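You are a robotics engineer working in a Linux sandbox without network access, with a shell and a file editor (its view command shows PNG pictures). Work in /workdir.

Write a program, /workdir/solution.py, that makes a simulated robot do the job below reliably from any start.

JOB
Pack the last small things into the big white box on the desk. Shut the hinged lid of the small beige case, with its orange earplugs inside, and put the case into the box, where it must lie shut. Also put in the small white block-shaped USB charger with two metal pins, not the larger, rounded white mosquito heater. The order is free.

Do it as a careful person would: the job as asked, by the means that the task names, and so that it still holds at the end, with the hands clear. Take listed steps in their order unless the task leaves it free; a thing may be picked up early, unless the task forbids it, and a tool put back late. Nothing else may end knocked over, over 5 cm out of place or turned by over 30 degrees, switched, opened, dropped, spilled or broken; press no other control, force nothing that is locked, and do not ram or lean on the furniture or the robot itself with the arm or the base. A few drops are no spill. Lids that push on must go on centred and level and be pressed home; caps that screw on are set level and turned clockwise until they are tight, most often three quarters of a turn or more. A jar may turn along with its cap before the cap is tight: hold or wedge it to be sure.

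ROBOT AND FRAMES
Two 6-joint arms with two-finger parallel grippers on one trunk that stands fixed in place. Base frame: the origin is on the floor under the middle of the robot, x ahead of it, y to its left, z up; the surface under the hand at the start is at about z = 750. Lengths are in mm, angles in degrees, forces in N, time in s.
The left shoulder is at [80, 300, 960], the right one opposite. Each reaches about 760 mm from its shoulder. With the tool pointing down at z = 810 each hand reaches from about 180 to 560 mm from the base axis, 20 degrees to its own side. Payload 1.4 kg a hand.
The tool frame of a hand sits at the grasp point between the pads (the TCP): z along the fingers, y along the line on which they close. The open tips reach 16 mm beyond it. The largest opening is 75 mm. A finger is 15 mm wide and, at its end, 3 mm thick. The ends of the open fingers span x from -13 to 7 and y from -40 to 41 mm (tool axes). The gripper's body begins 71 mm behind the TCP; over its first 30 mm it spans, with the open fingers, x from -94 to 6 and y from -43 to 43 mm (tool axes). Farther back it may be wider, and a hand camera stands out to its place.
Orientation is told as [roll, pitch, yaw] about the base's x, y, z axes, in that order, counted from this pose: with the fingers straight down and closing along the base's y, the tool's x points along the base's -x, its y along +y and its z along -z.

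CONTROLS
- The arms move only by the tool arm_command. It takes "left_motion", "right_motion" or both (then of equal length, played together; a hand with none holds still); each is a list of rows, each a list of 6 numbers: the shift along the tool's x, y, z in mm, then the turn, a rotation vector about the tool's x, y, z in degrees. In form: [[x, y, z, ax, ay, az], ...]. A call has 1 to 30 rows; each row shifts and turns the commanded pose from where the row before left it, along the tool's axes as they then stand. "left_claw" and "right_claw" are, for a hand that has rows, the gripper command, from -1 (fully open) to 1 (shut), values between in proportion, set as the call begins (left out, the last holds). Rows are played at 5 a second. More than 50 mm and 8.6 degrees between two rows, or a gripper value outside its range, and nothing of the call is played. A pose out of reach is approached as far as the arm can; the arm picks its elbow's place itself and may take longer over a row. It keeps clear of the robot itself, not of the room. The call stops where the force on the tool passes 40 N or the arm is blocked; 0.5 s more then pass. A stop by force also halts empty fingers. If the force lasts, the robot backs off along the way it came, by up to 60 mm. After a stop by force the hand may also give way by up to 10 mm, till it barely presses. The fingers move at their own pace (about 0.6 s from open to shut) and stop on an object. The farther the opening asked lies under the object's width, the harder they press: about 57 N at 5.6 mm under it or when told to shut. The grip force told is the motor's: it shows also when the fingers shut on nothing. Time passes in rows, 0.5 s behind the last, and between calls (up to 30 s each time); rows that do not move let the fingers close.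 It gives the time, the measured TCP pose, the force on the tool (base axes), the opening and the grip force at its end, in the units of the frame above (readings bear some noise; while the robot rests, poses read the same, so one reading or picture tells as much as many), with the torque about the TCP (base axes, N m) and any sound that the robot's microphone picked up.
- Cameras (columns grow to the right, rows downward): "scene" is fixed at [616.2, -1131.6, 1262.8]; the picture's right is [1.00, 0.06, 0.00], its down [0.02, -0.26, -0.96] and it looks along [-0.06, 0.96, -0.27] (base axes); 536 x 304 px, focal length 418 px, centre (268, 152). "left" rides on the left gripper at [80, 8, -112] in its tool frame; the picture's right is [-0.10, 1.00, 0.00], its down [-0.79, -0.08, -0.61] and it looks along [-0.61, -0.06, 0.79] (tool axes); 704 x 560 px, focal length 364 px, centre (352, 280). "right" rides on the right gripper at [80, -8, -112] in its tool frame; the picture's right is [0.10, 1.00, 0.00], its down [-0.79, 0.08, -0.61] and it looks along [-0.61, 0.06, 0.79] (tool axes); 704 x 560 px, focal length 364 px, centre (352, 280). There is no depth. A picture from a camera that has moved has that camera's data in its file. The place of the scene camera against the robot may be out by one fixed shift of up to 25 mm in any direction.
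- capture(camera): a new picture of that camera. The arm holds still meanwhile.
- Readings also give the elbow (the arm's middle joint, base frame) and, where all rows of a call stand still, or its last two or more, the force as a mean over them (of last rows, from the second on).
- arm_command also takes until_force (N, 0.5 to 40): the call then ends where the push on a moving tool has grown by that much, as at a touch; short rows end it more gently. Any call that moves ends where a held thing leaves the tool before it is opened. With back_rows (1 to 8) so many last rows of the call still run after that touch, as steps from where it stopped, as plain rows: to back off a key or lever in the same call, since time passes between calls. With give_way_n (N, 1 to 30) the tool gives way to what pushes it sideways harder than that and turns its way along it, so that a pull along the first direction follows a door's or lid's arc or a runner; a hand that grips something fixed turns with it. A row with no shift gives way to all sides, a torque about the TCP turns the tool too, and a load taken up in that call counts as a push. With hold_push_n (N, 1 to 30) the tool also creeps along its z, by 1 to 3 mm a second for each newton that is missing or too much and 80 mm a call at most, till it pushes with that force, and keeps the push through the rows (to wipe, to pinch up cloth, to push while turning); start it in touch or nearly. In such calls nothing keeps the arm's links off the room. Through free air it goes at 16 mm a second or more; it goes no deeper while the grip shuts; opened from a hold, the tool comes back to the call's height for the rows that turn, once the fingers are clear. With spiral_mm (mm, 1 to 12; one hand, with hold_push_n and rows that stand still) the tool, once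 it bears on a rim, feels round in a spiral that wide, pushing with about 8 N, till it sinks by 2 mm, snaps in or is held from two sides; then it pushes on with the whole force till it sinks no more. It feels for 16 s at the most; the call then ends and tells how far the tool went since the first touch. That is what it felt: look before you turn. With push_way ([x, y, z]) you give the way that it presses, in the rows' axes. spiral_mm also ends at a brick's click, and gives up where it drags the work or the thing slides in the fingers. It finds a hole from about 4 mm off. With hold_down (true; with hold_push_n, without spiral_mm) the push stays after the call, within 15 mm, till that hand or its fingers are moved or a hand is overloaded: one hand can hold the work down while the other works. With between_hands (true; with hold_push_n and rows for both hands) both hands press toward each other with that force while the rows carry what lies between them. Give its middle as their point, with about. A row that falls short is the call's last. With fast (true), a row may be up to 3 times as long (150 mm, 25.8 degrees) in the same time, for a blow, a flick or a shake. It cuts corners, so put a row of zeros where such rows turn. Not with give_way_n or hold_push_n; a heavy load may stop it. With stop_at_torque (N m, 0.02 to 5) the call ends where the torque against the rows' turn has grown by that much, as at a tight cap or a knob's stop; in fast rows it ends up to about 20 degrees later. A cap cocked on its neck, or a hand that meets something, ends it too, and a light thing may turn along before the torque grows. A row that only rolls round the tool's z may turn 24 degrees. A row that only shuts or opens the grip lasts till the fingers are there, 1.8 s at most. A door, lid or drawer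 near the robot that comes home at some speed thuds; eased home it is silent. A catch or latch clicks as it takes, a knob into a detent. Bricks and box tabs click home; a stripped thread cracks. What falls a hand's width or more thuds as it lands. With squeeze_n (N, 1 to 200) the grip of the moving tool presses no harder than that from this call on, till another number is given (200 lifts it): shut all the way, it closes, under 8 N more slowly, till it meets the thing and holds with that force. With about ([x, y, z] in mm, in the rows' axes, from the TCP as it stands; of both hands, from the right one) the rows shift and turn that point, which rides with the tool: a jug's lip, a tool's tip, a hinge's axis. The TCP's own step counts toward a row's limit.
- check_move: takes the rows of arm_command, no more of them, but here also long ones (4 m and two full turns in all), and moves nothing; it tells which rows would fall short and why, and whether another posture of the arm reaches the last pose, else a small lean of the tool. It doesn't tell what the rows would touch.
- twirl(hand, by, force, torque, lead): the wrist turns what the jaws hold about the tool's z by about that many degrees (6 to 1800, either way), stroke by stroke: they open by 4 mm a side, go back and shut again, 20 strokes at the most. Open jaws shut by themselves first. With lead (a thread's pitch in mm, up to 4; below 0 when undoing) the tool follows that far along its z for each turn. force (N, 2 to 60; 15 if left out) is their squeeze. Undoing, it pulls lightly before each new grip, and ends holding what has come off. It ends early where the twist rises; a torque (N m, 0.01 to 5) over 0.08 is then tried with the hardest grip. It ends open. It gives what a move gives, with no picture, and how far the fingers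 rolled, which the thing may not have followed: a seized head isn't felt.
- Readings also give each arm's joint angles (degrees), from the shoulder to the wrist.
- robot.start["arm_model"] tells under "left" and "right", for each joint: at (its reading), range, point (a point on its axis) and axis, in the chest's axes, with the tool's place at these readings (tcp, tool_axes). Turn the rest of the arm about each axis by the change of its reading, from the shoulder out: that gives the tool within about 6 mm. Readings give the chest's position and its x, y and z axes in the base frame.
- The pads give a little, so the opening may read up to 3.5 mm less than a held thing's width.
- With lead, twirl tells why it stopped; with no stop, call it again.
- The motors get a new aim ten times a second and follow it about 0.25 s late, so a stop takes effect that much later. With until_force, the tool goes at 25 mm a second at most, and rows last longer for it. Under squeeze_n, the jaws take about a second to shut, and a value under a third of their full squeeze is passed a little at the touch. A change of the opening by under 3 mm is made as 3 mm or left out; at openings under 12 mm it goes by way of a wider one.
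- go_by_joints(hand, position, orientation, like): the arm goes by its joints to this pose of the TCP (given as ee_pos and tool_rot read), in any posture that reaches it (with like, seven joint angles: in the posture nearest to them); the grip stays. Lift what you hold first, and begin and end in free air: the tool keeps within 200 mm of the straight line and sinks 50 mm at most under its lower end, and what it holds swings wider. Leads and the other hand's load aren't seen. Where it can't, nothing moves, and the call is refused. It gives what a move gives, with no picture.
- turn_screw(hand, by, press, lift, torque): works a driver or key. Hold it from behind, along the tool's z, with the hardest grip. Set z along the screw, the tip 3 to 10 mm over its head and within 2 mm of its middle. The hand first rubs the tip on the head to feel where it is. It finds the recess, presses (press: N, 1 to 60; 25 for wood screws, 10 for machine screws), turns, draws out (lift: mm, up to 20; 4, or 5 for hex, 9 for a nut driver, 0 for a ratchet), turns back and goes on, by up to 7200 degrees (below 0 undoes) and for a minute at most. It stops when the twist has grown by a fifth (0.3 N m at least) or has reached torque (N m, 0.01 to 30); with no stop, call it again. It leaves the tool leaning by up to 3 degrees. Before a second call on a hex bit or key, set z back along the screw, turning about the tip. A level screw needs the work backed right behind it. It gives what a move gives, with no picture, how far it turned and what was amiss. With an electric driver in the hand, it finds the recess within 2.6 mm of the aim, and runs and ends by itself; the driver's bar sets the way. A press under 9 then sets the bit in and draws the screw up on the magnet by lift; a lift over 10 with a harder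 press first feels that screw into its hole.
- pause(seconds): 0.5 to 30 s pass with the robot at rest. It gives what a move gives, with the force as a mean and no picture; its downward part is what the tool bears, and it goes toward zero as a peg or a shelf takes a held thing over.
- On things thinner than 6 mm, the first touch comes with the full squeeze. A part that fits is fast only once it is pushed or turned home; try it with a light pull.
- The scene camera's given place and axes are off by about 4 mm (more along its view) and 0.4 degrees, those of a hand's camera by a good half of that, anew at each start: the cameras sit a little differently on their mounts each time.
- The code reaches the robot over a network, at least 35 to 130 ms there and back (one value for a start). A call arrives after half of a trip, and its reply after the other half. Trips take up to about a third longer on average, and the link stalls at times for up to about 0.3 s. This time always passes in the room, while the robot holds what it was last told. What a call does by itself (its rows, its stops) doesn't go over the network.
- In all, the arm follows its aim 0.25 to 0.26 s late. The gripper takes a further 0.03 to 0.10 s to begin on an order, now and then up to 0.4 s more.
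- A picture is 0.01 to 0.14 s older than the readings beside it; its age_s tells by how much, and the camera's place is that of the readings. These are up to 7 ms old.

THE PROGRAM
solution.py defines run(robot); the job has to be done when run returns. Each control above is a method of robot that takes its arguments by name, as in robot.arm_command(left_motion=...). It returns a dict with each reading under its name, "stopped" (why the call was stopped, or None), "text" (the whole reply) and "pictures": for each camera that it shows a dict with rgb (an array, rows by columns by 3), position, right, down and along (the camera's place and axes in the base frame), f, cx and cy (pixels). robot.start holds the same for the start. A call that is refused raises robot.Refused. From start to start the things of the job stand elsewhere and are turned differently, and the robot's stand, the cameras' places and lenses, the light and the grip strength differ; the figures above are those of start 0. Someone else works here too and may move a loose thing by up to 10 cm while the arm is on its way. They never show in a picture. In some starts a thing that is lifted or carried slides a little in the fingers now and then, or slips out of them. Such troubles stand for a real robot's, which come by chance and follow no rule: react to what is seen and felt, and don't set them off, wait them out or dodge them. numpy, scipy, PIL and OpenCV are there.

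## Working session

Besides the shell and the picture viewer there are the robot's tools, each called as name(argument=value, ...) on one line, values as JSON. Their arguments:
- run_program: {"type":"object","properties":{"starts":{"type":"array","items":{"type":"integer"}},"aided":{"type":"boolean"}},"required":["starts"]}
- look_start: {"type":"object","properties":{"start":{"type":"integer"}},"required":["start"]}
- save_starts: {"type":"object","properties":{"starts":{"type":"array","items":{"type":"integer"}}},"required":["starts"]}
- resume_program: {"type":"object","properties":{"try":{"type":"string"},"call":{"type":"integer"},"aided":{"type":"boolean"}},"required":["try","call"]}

Start 0 reads:
time_s: 0.0
left_ee_pos: [397.5, 297.9, 886.1]
left_tool_rot: [-0.3, -0.2, -0.5]
left_wrist_force: [-0.9, 1.2, 0.0]
left_ft_torque: [-0.07, 0.03, -0.02]
left_grip_width: 75.0
left_grip_force: 0.0
left_joint angles: [0.2, 26.5, 0.0, 93.2, 60.0, 89.7, -0.3]
left_elbow: [197.7, 299.0, 1196.2]
right_ee_pos: [397.6, -300.4, 884.5]
right_tool_rot: [0.4, -0.1, 0.1]
right_wrist_force: [0.7, -0.3, -1.0]
right_ft_torque: [0.04, -0.03, -0.03]
right_grip_width: 75.0
right_grip_force: 0.0
right_joint angles: [-0.2, 26.7, 0.0, 93.3, 59.8, 89.6, -0.3]
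right_elbow: [199.0, -301.1, 1195.9]
chest position: [-0.2, -0.0, 960.0]
chest axes: [[1.0, 0.0, 0.0], [0.0, 1.0, 0.0], [0.0, 0.0, 1.0]]
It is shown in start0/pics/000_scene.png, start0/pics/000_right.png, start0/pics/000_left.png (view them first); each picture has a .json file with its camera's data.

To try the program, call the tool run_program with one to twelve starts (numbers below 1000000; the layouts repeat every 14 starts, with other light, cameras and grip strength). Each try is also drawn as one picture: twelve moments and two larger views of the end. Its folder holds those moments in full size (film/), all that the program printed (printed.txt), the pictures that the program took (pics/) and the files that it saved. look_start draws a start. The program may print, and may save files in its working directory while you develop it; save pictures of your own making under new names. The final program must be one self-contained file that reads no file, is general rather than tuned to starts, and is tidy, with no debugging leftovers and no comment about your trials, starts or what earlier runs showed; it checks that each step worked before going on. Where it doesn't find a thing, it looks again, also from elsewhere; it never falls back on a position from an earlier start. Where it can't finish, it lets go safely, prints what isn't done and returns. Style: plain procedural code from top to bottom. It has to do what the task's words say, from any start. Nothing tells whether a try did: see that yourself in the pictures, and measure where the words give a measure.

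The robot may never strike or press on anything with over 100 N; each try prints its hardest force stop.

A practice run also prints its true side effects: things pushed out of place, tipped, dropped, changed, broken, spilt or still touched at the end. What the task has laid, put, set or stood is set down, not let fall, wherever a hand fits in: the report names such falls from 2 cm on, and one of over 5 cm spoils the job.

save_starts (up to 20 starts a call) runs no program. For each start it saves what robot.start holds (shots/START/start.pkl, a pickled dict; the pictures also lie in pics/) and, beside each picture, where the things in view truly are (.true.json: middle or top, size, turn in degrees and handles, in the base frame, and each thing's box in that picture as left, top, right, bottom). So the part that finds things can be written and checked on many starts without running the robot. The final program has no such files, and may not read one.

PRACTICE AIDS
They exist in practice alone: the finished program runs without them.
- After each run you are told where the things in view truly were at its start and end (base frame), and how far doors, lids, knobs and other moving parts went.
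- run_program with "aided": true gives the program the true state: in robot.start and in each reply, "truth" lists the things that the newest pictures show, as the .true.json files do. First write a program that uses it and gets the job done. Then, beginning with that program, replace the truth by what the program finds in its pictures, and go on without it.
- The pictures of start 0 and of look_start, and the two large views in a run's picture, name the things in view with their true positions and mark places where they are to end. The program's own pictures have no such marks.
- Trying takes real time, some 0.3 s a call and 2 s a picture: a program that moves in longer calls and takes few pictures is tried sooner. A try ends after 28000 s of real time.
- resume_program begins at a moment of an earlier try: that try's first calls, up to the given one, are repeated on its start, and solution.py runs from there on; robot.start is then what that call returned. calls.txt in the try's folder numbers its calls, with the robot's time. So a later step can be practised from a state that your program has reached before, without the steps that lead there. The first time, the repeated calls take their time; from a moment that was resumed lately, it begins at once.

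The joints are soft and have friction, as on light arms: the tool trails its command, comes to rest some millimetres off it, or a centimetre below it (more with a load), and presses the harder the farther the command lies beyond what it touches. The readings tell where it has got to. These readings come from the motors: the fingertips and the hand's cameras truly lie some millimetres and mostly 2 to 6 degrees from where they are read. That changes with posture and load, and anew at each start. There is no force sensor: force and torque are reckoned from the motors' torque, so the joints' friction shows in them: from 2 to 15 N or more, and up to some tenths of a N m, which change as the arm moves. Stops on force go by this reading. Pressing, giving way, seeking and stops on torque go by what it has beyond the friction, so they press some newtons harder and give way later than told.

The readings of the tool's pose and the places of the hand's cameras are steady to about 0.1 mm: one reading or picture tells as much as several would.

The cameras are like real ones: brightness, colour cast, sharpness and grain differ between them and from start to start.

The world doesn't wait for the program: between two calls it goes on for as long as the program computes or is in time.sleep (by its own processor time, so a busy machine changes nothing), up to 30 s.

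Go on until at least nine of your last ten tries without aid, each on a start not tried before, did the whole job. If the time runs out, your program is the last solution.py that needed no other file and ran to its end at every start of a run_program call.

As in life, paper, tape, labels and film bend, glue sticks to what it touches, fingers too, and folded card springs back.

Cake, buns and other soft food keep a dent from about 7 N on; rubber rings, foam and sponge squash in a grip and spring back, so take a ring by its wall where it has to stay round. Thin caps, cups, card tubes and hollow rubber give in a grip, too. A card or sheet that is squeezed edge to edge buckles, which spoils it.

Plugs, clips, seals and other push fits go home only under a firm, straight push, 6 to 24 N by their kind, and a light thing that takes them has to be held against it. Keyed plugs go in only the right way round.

```bash
cd /workdir; ls -laR . | head -50; cat start0/pics/*.json; nproc; python3 -V; python3 -c "import cv2, scipy, numpy; print(cv2.__version__, scipy.__version__, numpy.__version__)"; pip list 2>/dev/null
```

```text
.:
total 16
drwxr-xr-x  4 agent agent 4096 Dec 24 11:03 .
drwxr-xr-x 22 root  root  4096 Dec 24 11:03 ..
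drwxr-xr-x  2 agent agent 4096 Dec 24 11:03 pics
drwxr-xr-x  3 agent agent 4096 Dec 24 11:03 start0

./pics:
total 8
drwxr-xr-x 2 agent agent 4096 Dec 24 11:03 .
drwxr-xr-x 4 agent agent 4096 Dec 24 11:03 ..

./start0:
total 12
drwxr-xr-x 3 agent agent 4096 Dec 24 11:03 .
drwxr-xr-x 4 agent agent 4096 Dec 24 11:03 ..
drwxr-xr-x 2 agent agent 4096 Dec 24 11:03 pics

./start0/pics:
total 1224
drwxr-xr-x 2 agent agent   4096 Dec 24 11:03 .
drwxr-xr-x 3 agent agent   4096 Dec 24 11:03 ..
-rw-r--r-- 1 agent agent    195 Jan  1  1970 000_left.json
-rw-r--r-- 1 agent agent 499289 Jan  1  1970 000_left.png
-rw-r--r-- 1 agent agent    192 Jan  1  1970 000_right.json
-rw-r--r-- 1 agent agent 480903 Jan  1  1970 000_right.png
-rw-r--r-- 1 agent agent    195 Jan  1  1970 000_scene.json
-rw-r--r-- 1 agent agent 248115 Jan  1  1970 000_scene.png
{"position": [316.9, 307.2, 997.9], "right": [0.1058, 0.9944, -0.005], "down": [0.7838, -0.0803, 0.6158], "along": [0.612, -0.0691, -0.7878], "f": 363.9, "cx": 352.0, "cy": 280.0, "age_s": 0.028}{"position": [317.6, -310.2, 996.3], "right": [-0.1, 0.9949, 0.006], "down": [0.7851, 0.0752, 0.6149], "along": [0.6113, 0.0661, -0.7887], "f": 363.9, "cx": 352.0, "cy": 280.0, "age_s": 0.025}{"position": [616.2, -1131.6, 1262.8], "right": [0.9982, 0.06, 0.0], "down": [0.0159, -0.2647, -0.9642], "along": [-0.0578, 0.9625, -0.2652], "f": 417.6, "cx": 268.0, "cy": 152.0, "age_s": 0.047}2
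Python 3.13.15
4.12.0 1.16.1 2.3.5
```

View /workdir/start0/pics/000_scene.png

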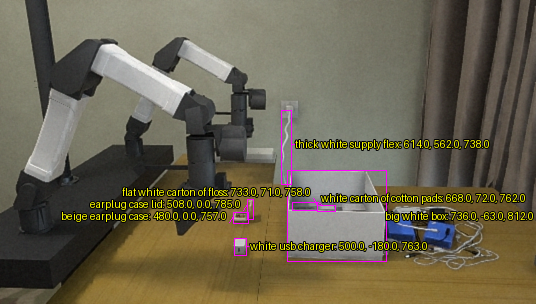

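View /workdir/start0/pics/000_right.png

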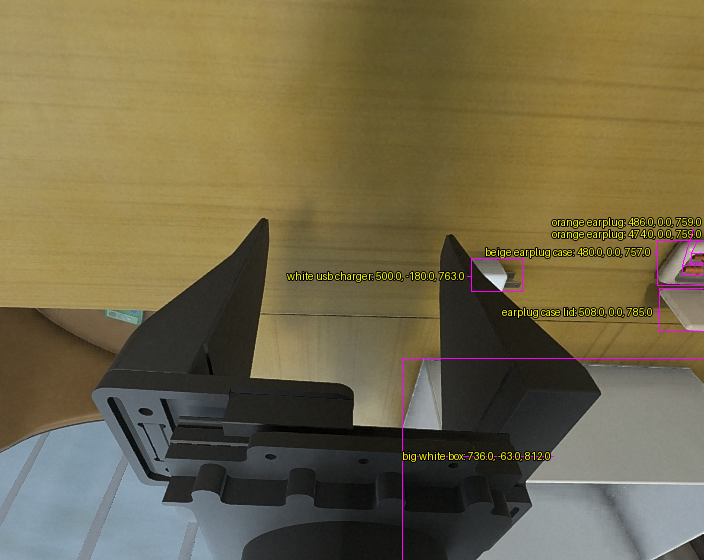

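View /workdir/start0/pics/000_left.png

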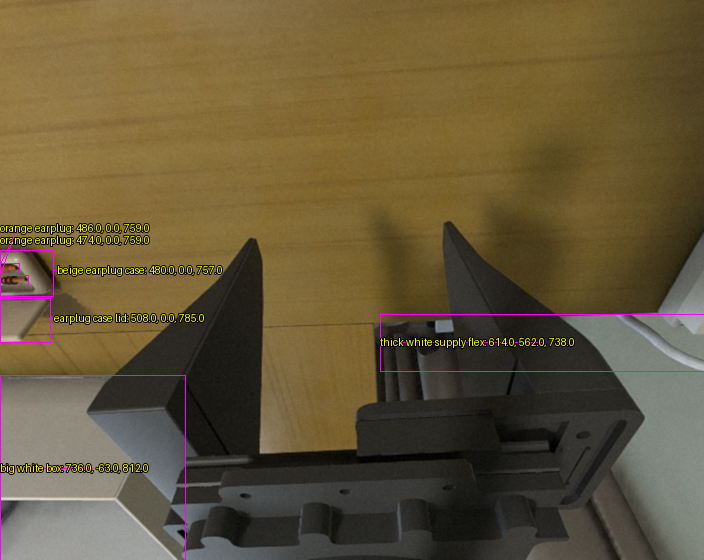

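save_starts(starts=[0,1,2,3,4,5,6,7,8,9,10,11,12,13,14,15,16,17,18,19])

```text
shots/0: start.pkl, pics/000_scene.true.json, pics/000_right.true.json, pics/000_left.true.json
shots/1: start.pkl, pics/000_scene.true.json, pics/000_right.true.json, pics/000_left.true.json
shots/2: start.pkl, pics/000_scene.true.json, pics/000_right.true.json, pics/000_left.true.json
shots/3: start.pkl, pics/000_scene.true.json, pics/000_right.true.json, pics/000_left.true.json
shots/4: start.pkl, pics/000_scene.true.json, pics/000_right.true.json, pics/000_left.true.json
shots/5: start.pkl, pics/000_scene.true.json, pics/000_right.true.json, pics/000_left.true.json
shots/6: start.pkl, pics/000_scene.true.json, pics/000_right.true.json, pics/000_left.true.json
shots/7: start.pkl, pics/000_scene.true.json, pics/000_right.true.json, pics/000_left.true.json
shots/8: start.pkl, pics/000_scene.true.json, pics/000_right.true.json, pics/000_left.true.json
shots/9: start.pkl, pics/000_scene.true.json, pics/000_right.true.json, pics/000_left.true.json
shots/10: start.pkl, pics/000_scene.true.json, pics/000_right.true.json, pics/000_left.true.json
shots/11: start.pkl, pics/000_scene.true.json, pics/000_right.true.json, pics/000_left.true.json
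shots/12: start.pkl, pics/000_scene.true.json, pics/000_right.true.json, pics/000_left.true.json
shots/13: start.pkl, pics/000_scene.true.json, pics/000_right.true.json, pics/000_left.true.json
shots/14: start.pkl, pics/000_scene.true.json, pics/000_right.true.json, pics/000_left.true.json
shots/15: start.pkl, pics/000_scene.true.json, pics/000_right.true.json, pics/000_left.true.json
shots/16: start.pkl, pics/000_scene.true.json, pics/000_right.true.json, pics/000_left.true.json
shots/17: start.pkl, pics/000_scene.true.json, pics/000_right.true.json, pics/000_left.true.json
shots/18: start.pkl, pics/000_scene.true.json, pics/000_right.true.json, pics/000_left.true.json
shots/19: start.pkl, pics/000_scene.true.json, pics/000_right.true.json, pics/000_left.true.json
```

```bash
cd /workdir; ls -R shots/0; for c in scene left right; do cat shots/0/pics/000_$c.true.json; echo; done; python3 -c "
import pickle
d=pickle.load(open('shots/0/start.pkl','rb'))
for k,v in d.items():
    if k=='pictures':
        for c,p in v.items(): print(c,{a:(b if a!='rgb' else b.shape) for a,b in p.items()})
    else: print(k,repr(v))
"
```

```text
shots/0:
pics
start.pkl

shots/0/pics:
000_left.json
000_left.png
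000_left.true.json
000_right.json
000_right.png
000_right.true.json
000_scene.json
000_scene.png
000_scene.true.json
{"time_s": 0.0, "things": [{"name": "earplug case lid", "centre": [508.0, 0.0, 785.0], "moves": "turns", "axis": [0.0, 1.0, 0.0], "pivot": [501.0, 0.0, 765.0], "now": 100.0, "shut_open": [0.0, 115.0], "box": [247, 199, 253, 219]}, {"name": "beige earplug case", "centre": [480.0, 0.0, 757.0], "size": [52.0, 40.0, 15.0], "yaw": -90.0, "tilt": 0, "foot_top_z": [750.0, 765.0], "box": [233, 212, 248, 223]}, {"name": "big white box", "centre": [736.0, -63.0, 812.0], "size": [303.0, 228.0, 125.0], "yaw": -91.0, "tilt": 0, "foot_top_z": [750.0, 875.0], "box": [287, 170, 386, 261]}, {"name": "white usb charger", "centre": [500.0, -180.0, 763.0], "size": [26.0, 28.0, 52.0], "yaw": -89.0, "tilt": 90, "foot_top_z": [750.0, 776.0], "box": [234, 238, 246, 255]}, {"name": "orange earplug", "centre": [474.0, 0.0, 759.0], "size": [8.0, 8.0, 24.0], "yaw": 0.0, "tilt": 90, "foot_top_z": [755.0, 763.0]}, {"name": "orange earplug", "centre": [486.0, 0.0, 759.0], "size": [8.0, 8.0, 24.0], "yaw": -179.0, "tilt": 90, "foot_top_z": [755.0, 763.0]}, {"name": "thick white supply flex", "centre": [614.0, 562.0, 738.0], "corners": [[660.0, 312.0, 642.0], [615.0, 801.0, 930.0], [615.0, 801.0, 930.0], [660.0, 312.0, 642.0]], "top_z": 930.0, "box": [281, 110, 291, 184]}, {"name": "white carton of cotton pads", "centre": [668.0, 72.0, 762.0], "size": [26.0, 75.0, 19.0], "yaw": -91.0, "tilt": 0, "foot_top_z": [753.0, 772.0], "box": [292, 202, 317, 210]}, {"name": "flat white carton of floss", "centre": [733.0, 71.0, 758.0], "size": [26.0, 53.0, 10.0], "yaw": -91.0, "tilt": 0, "foot_top_z": [753.0, 763.0], "box": [317, 205, 335, 211]}]}
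{"time_s": 0.0, "things": [{"name": "earplug case lid", "centre": [508.0, 0.0, 785.0], "moves": "turns", "axis": [0.0, 1.0, 0.0], "pivot": [501.0, 0.0, 765.0], "now": 100.0, "shut_open": [0.0, 115.0], "box": [0, 298, 50, 342]}, {"name": "beige earplug case", "centre": [480.0, 0.0, 757.0], "size": [52.0, 40.0, 15.0], "yaw": -90.0, "tilt": 0, "foot_top_z": [750.0, 765.0], "box": [0, 250, 53, 296]}, {"name": "big white box", "centre": [736.0, -63.0, 812.0], "size": [303.0, 228.0, 125.0], "yaw": -91.0, "tilt": 0, "foot_top_z": [750.0, 875.0], "box": [0, 375, 185, 560]}, {"name": "white usb charger", "centre": [500.0, -180.0, 763.0], "size": [26.0, 28.0, 52.0], "yaw": -89.0, "tilt": 90, "foot_top_z": [750.0, 776.0]}, {"name": "orange earplug", "centre": [474.0, 0.0, 759.0], "size": [8.0, 8.0, 24.0], "yaw": 0.0, "tilt": 90, "foot_top_z": [755.0, 763.0], "box": [0, 263, 19, 273]}, {"name": "orange earplug", "centre": [486.0, 0.0, 759.0], "size": [8.0, 8.0, 24.0], "yaw": -179.0, "tilt": 90, "foot_top_z": [755.0, 763.0], "box": [0, 275, 28, 285]}, {"name": "thick white supply flex", "centre": [614.0, 562.0, 738.0], "corners": [[660.0, 312.0, 642.0], [615.0, 801.0, 930.0], [615.0, 801.0, 930.0], [660.0, 312.0, 642.0]], "top_z": 930.0, "box": [380, 314, 704, 371]}, {"name": "white carton of cotton pads", "centre": [668.0, 72.0, 762.0], "size": [26.0, 75.0, 19.0], "yaw": -91.0, "tilt": 0, "foot_top_z": [753.0, 772.0]}, {"name": "flat white carton of floss", "centre": [733.0, 71.0, 758.0], "size": [26.0, 53.0, 10.0], "yaw": -91.0, "tilt": 0, "foot_top_z": [753.0, 763.0]}]}
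{"time_s": 0.0, "things": [{"name": "earplug case lid", "centre": [508.0, 0.0, 785.0], "moves": "turns", "axis": [0.0, 1.0, 0.0], "pivot": [501.0, 0.0, 765.0], "now": 100.0, "shut_open": [0.0, 115.0], "box": [659, 288, 704, 331]}, {"name": "beige earplug case", "centre": [480.0, 0.0, 757.0], "size": [52.0, 40.0, 15.0], "yaw": -90.0, "tilt": 0, "foot_top_z": [750.0, 765.0], "box": [657, 240, 704, 285]}, {"name": "big white box", "centre": [736.0, -63.0, 812.0], "size": [303.0, 228.0, 125.0], "yaw": -91.0, "tilt": 0, "foot_top_z": [750.0, 875.0], "box": [402, 358, 704, 560]}, {"name": "white usb charger", "centre": [500.0, -180.0, 763.0], "size": [26.0, 28.0, 52.0], "yaw": -89.0, "tilt": 90, "foot_top_z": [750.0, 776.0], "box": [471, 258, 522, 291]}, {"name": "orange earplug", "centre": [474.0, 0.0, 759.0], "size": [8.0, 8.0, 24.0], "yaw": 0.0, "tilt": 90, "foot_top_z": [755.0, 763.0], "box": [691, 253, 704, 263]}, {"name": "orange earplug", "centre": [486.0, 0.0, 759.0], "size": [8.0, 8.0, 24.0], "yaw": -179.0, "tilt": 90, "foot_top_z": [755.0, 763.0], "box": [682, 265, 704, 275]}, {"name": "thick white supply flex", "centre": [614.0, 562.0, 738.0], "corners": [[660.0, 312.0, 642.0], [615.0, 801.0, 930.0], [615.0, 801.0, 930.0], [660.0, 312.0, 642.0]], "top_z": 930.0}, {"name": "white carton of cotton pads", "centre": [668.0, 72.0, 762.0], "size": [26.0, 75.0, 19.0], "yaw": -91.0, "tilt": 0, "foot_top_z": [753.0, 772.0]}, {"name": "flat white carton of floss", "centre": [733.0, 71.0, 758.0], "size": [26.0, 53.0, 10.0], "yaw": -91.0, "tilt": 0, "foot_top_z": [753.0, 763.0]}]}
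stopped None
text 'time_s: 0.0\nleft_ee_pos: [397.5, 297.9, 886.1]\nleft_tool_rot: [-0.3, -0.2, -0.5]\nleft_wrist_force: [-0.9, 1.2, 0.0]\nleft_ft_torque: [-0.07, 0.03, -0.02]\nleft_grip_width: 75.0\nleft_grip_force: 0.0\nleft_joint angles: [0.2, 26.5, 0.0, 93.2, 60.0, 89.7, -0.3]\nleft_elbow: [197.7, 299.0, 1196.2]\nright_ee_pos: [397.6, -300.4, 884.5]\nright_tool_rot: [0.4, -0.1, 0.1]\nright_wrist_force: [0.7, -0.3, -1.0]\nright_ft_torque: [0.04, -0.03, -0.03]\nright_grip_width: 75.0\nright_grip_force: 0.0\nright_joint angles: [-0.2, 26.7, 0.0, 93.3, 59.8, 89.6, -0.3]\nright_elbow: [199.0, -301.1, 1195.9]\nchest position: [-0.2, -0.0, 960.0]\nchest axes: [[1.0, 0.0, 0.0], [0.0, 1.0, 0.0], [0.0, 0.0, 1.0]]'
time_s 0.0
left_ee_pos [397.5, 297.9, 886.1]
left_tool_rot [-0.3, -0.2, -0.5]
left_wrist_force [-0.9, 1.2, 0.0]
left_ft_torque [-0.07, 0.03, -0.02]
left_grip_width 75.0
left_grip_force 0.0
left_joint angles [0.2, 26.5, 0.0, 93.2, 60.0, 89.7, -0.3]
left_elbow [197.7, 299.0, 1196.2]
right_ee_pos [397.6, -300.4, 884.5]
right_tool_rot [0.4, -0.1, 0.1]
right_wrist_force [0.7, -0.3, -1.0]
right_ft_torque [0.04, -0.03, -0.03]
right_grip_width 75.0
right_grip_force 0.0
right_joint angles [-0.2, 26.7, 0.0, 93.3, 59.8, 89.6, -0.3]
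right_elbow [199.0, -301.1, 1195.9]
chest position [-0.2, -0.0, 960.0]
chest axes [[1.0, 0.0, 0.0], [0.0, 1.0, 0.0], [0.0, 0.0, 1.0]]
scene {'position': array([  616.2, -1131.6,  1262.8]), 'right': array([0.9982, 0.06  , 0.    ]), 'down': array([ 0.0159, -0.2647, -0.9642]), 'along': array([-0.0578,  0.9625, -0.2652]), 'f': 417.6, 'cx': 268.0, 'cy': 152.0, 'age_s': 0.047, 'rgb': (304, 536, 3)}
right {'position': array([ 317.6, -310.2,  996.3]), 'right': array([-0.1   ,  0.9949,  0.006 ]), 'down': array([0.7851, 0.0752, 0.6149]), 'along': array([ 0.6113,  0.0661, -0.7887]), 'f': 363.9, 'cx': 352.0, 'cy': 280.0, 'age_s': 0.025, 'rgb': (560, 704, 3)}
left {'position': array([316.9, 307.2, 997.9]), 'right': array([ 0.1058,  0.9944, -0.005 ]), 'down': array([ 0.7838, -0.0803,  0.6158]), 'along': array([ 0.612 , -0.0691, -0.7878]), 'f': 363.9, 'cx': 352.0, 'cy': 280.0, 'age_s': 0.028, 'rgb': (560, 704, 3)}
arm_model {'left': {'at': [0.22, 26.55, 0.0, 93.21, 60.03, 89.69, -0.29], 'range': [[-148.0, 173.0], [-88.0, 118.0], [0.0, 0.0], [2.0, 175.0], [-88.0, 88.0], [2.0, 178.0], [-118.0, 118.0]], 'point': [[60.0, 300.0, -40.9], [80.0, 299.9, 0.0], [80.0, 299.9, 0.0], [198.0, 299.5, 236.2], [440.5, 298.5, 166.7], [480.2, 298.4, 92.8], [440.9, 298.4, 57.4]], 'axis': [[0.0, 0.0, -1.0], [0.0038, 1.0, 0.0], [0.0, 0.0, 0.0], [0.0038, 1.0, 0.0], [0.0038, 1.0, 0.0], [1.0, -0.0038, 0.0037], [-0.0037, 0.0054, 1.0]], 'slides': [False, False, False, False, False, False, False], 'tcp': [397.4, 298.0, -73.8], 'tool_axes': [[-1.0, 0.0089, -0.0038], [0.0089, 0.9999, -0.0054], [0.0037, -0.0054, -1.0]]}, 'right': {'at': [-0.22, 26.75, 0.0, 93.3, 59.84, 89.63, -0.34], 'range': [[-148.0, 173.0], [-88.0, 118.0], [0.0, 0.0], [2.0, 175.0], [-88.0, 88.0], [2.0, 178.0], [-118.0, 118.0]], 'point': [[60.0, -300.0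, -40.9], [80.0, -300.1, 0.0], [80.0, -300.1, 0.0], [198.8, -300.5, 235.8], [440.9, -301.5, 165.0], [480.6, -301.6, 91.1], [441.2, -301.3, 55.7]], 'axis': [[0.0, 0.0, 1.0], [0.0039, 1.0, 0.0], [0.0, 0.0, 0.0], [0.0039, 1.0, 0.0], [0.0039, 1.0, 0.0], [-1.0, 0.0039, -0.0021], [0.0021, 0.0065, -1.0]], 'slides': [False, False, False, False, False, False, False], 'tcp': [397.4, -300.5, -75.4], 'tool_axes': [[-1.0, -0.0019, -0.0021], [-0.002, 1.0, 0.0065], [0.0021, 0.0065, -1.0]]}}
```

```bash
cd /workdir; cat > summ.py <<'E'
import json,pickle,sys
for s in range(20):
    T={}
    for c in ['scene','left','right']:
        for t in json.load(open(f'shots/{s}/pics/000_{c}.true.json'))['things']:
            T.setdefault(t['name'],t)
    d=pickle.load(open(f'shots/{s}/start.pkl','rb'))
    print('==',s,d['left_ee_pos'],d['right_ee_pos'],d['chest position'],d['scene']['position'],d['scene']['f'],d['left']['f'],d['right']['f'])
    for n,t in T.items():
        if 'flex' in n or 'orange' in n: continue
        print('   ',n,{k:v for k,v in t.items() if k not in('name','box','moves')})
E
python3 summ.py
python3 -c "
from PIL import Image
W=Image.new('RGB',(536*3,304*5))
for s in range(15):
    W.paste(Image.open(f'shots/{s}/pics/000_scene.png'),(536*(s%3),304*(s//3)))
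W.save('m_scene.png')
"
```

```text
Traceback (most recent call last):
  File "/workdir/summ.py", line 8, in <module>
    print('==',s,d['left_ee_pos'],d['right_ee_pos'],d['chest position'],d['scene']['position'],d['scene']['f'],d['left']['f'],d['right']['f'])
                                                                        ~^^^^^^^^^
KeyError: 'scene'
```

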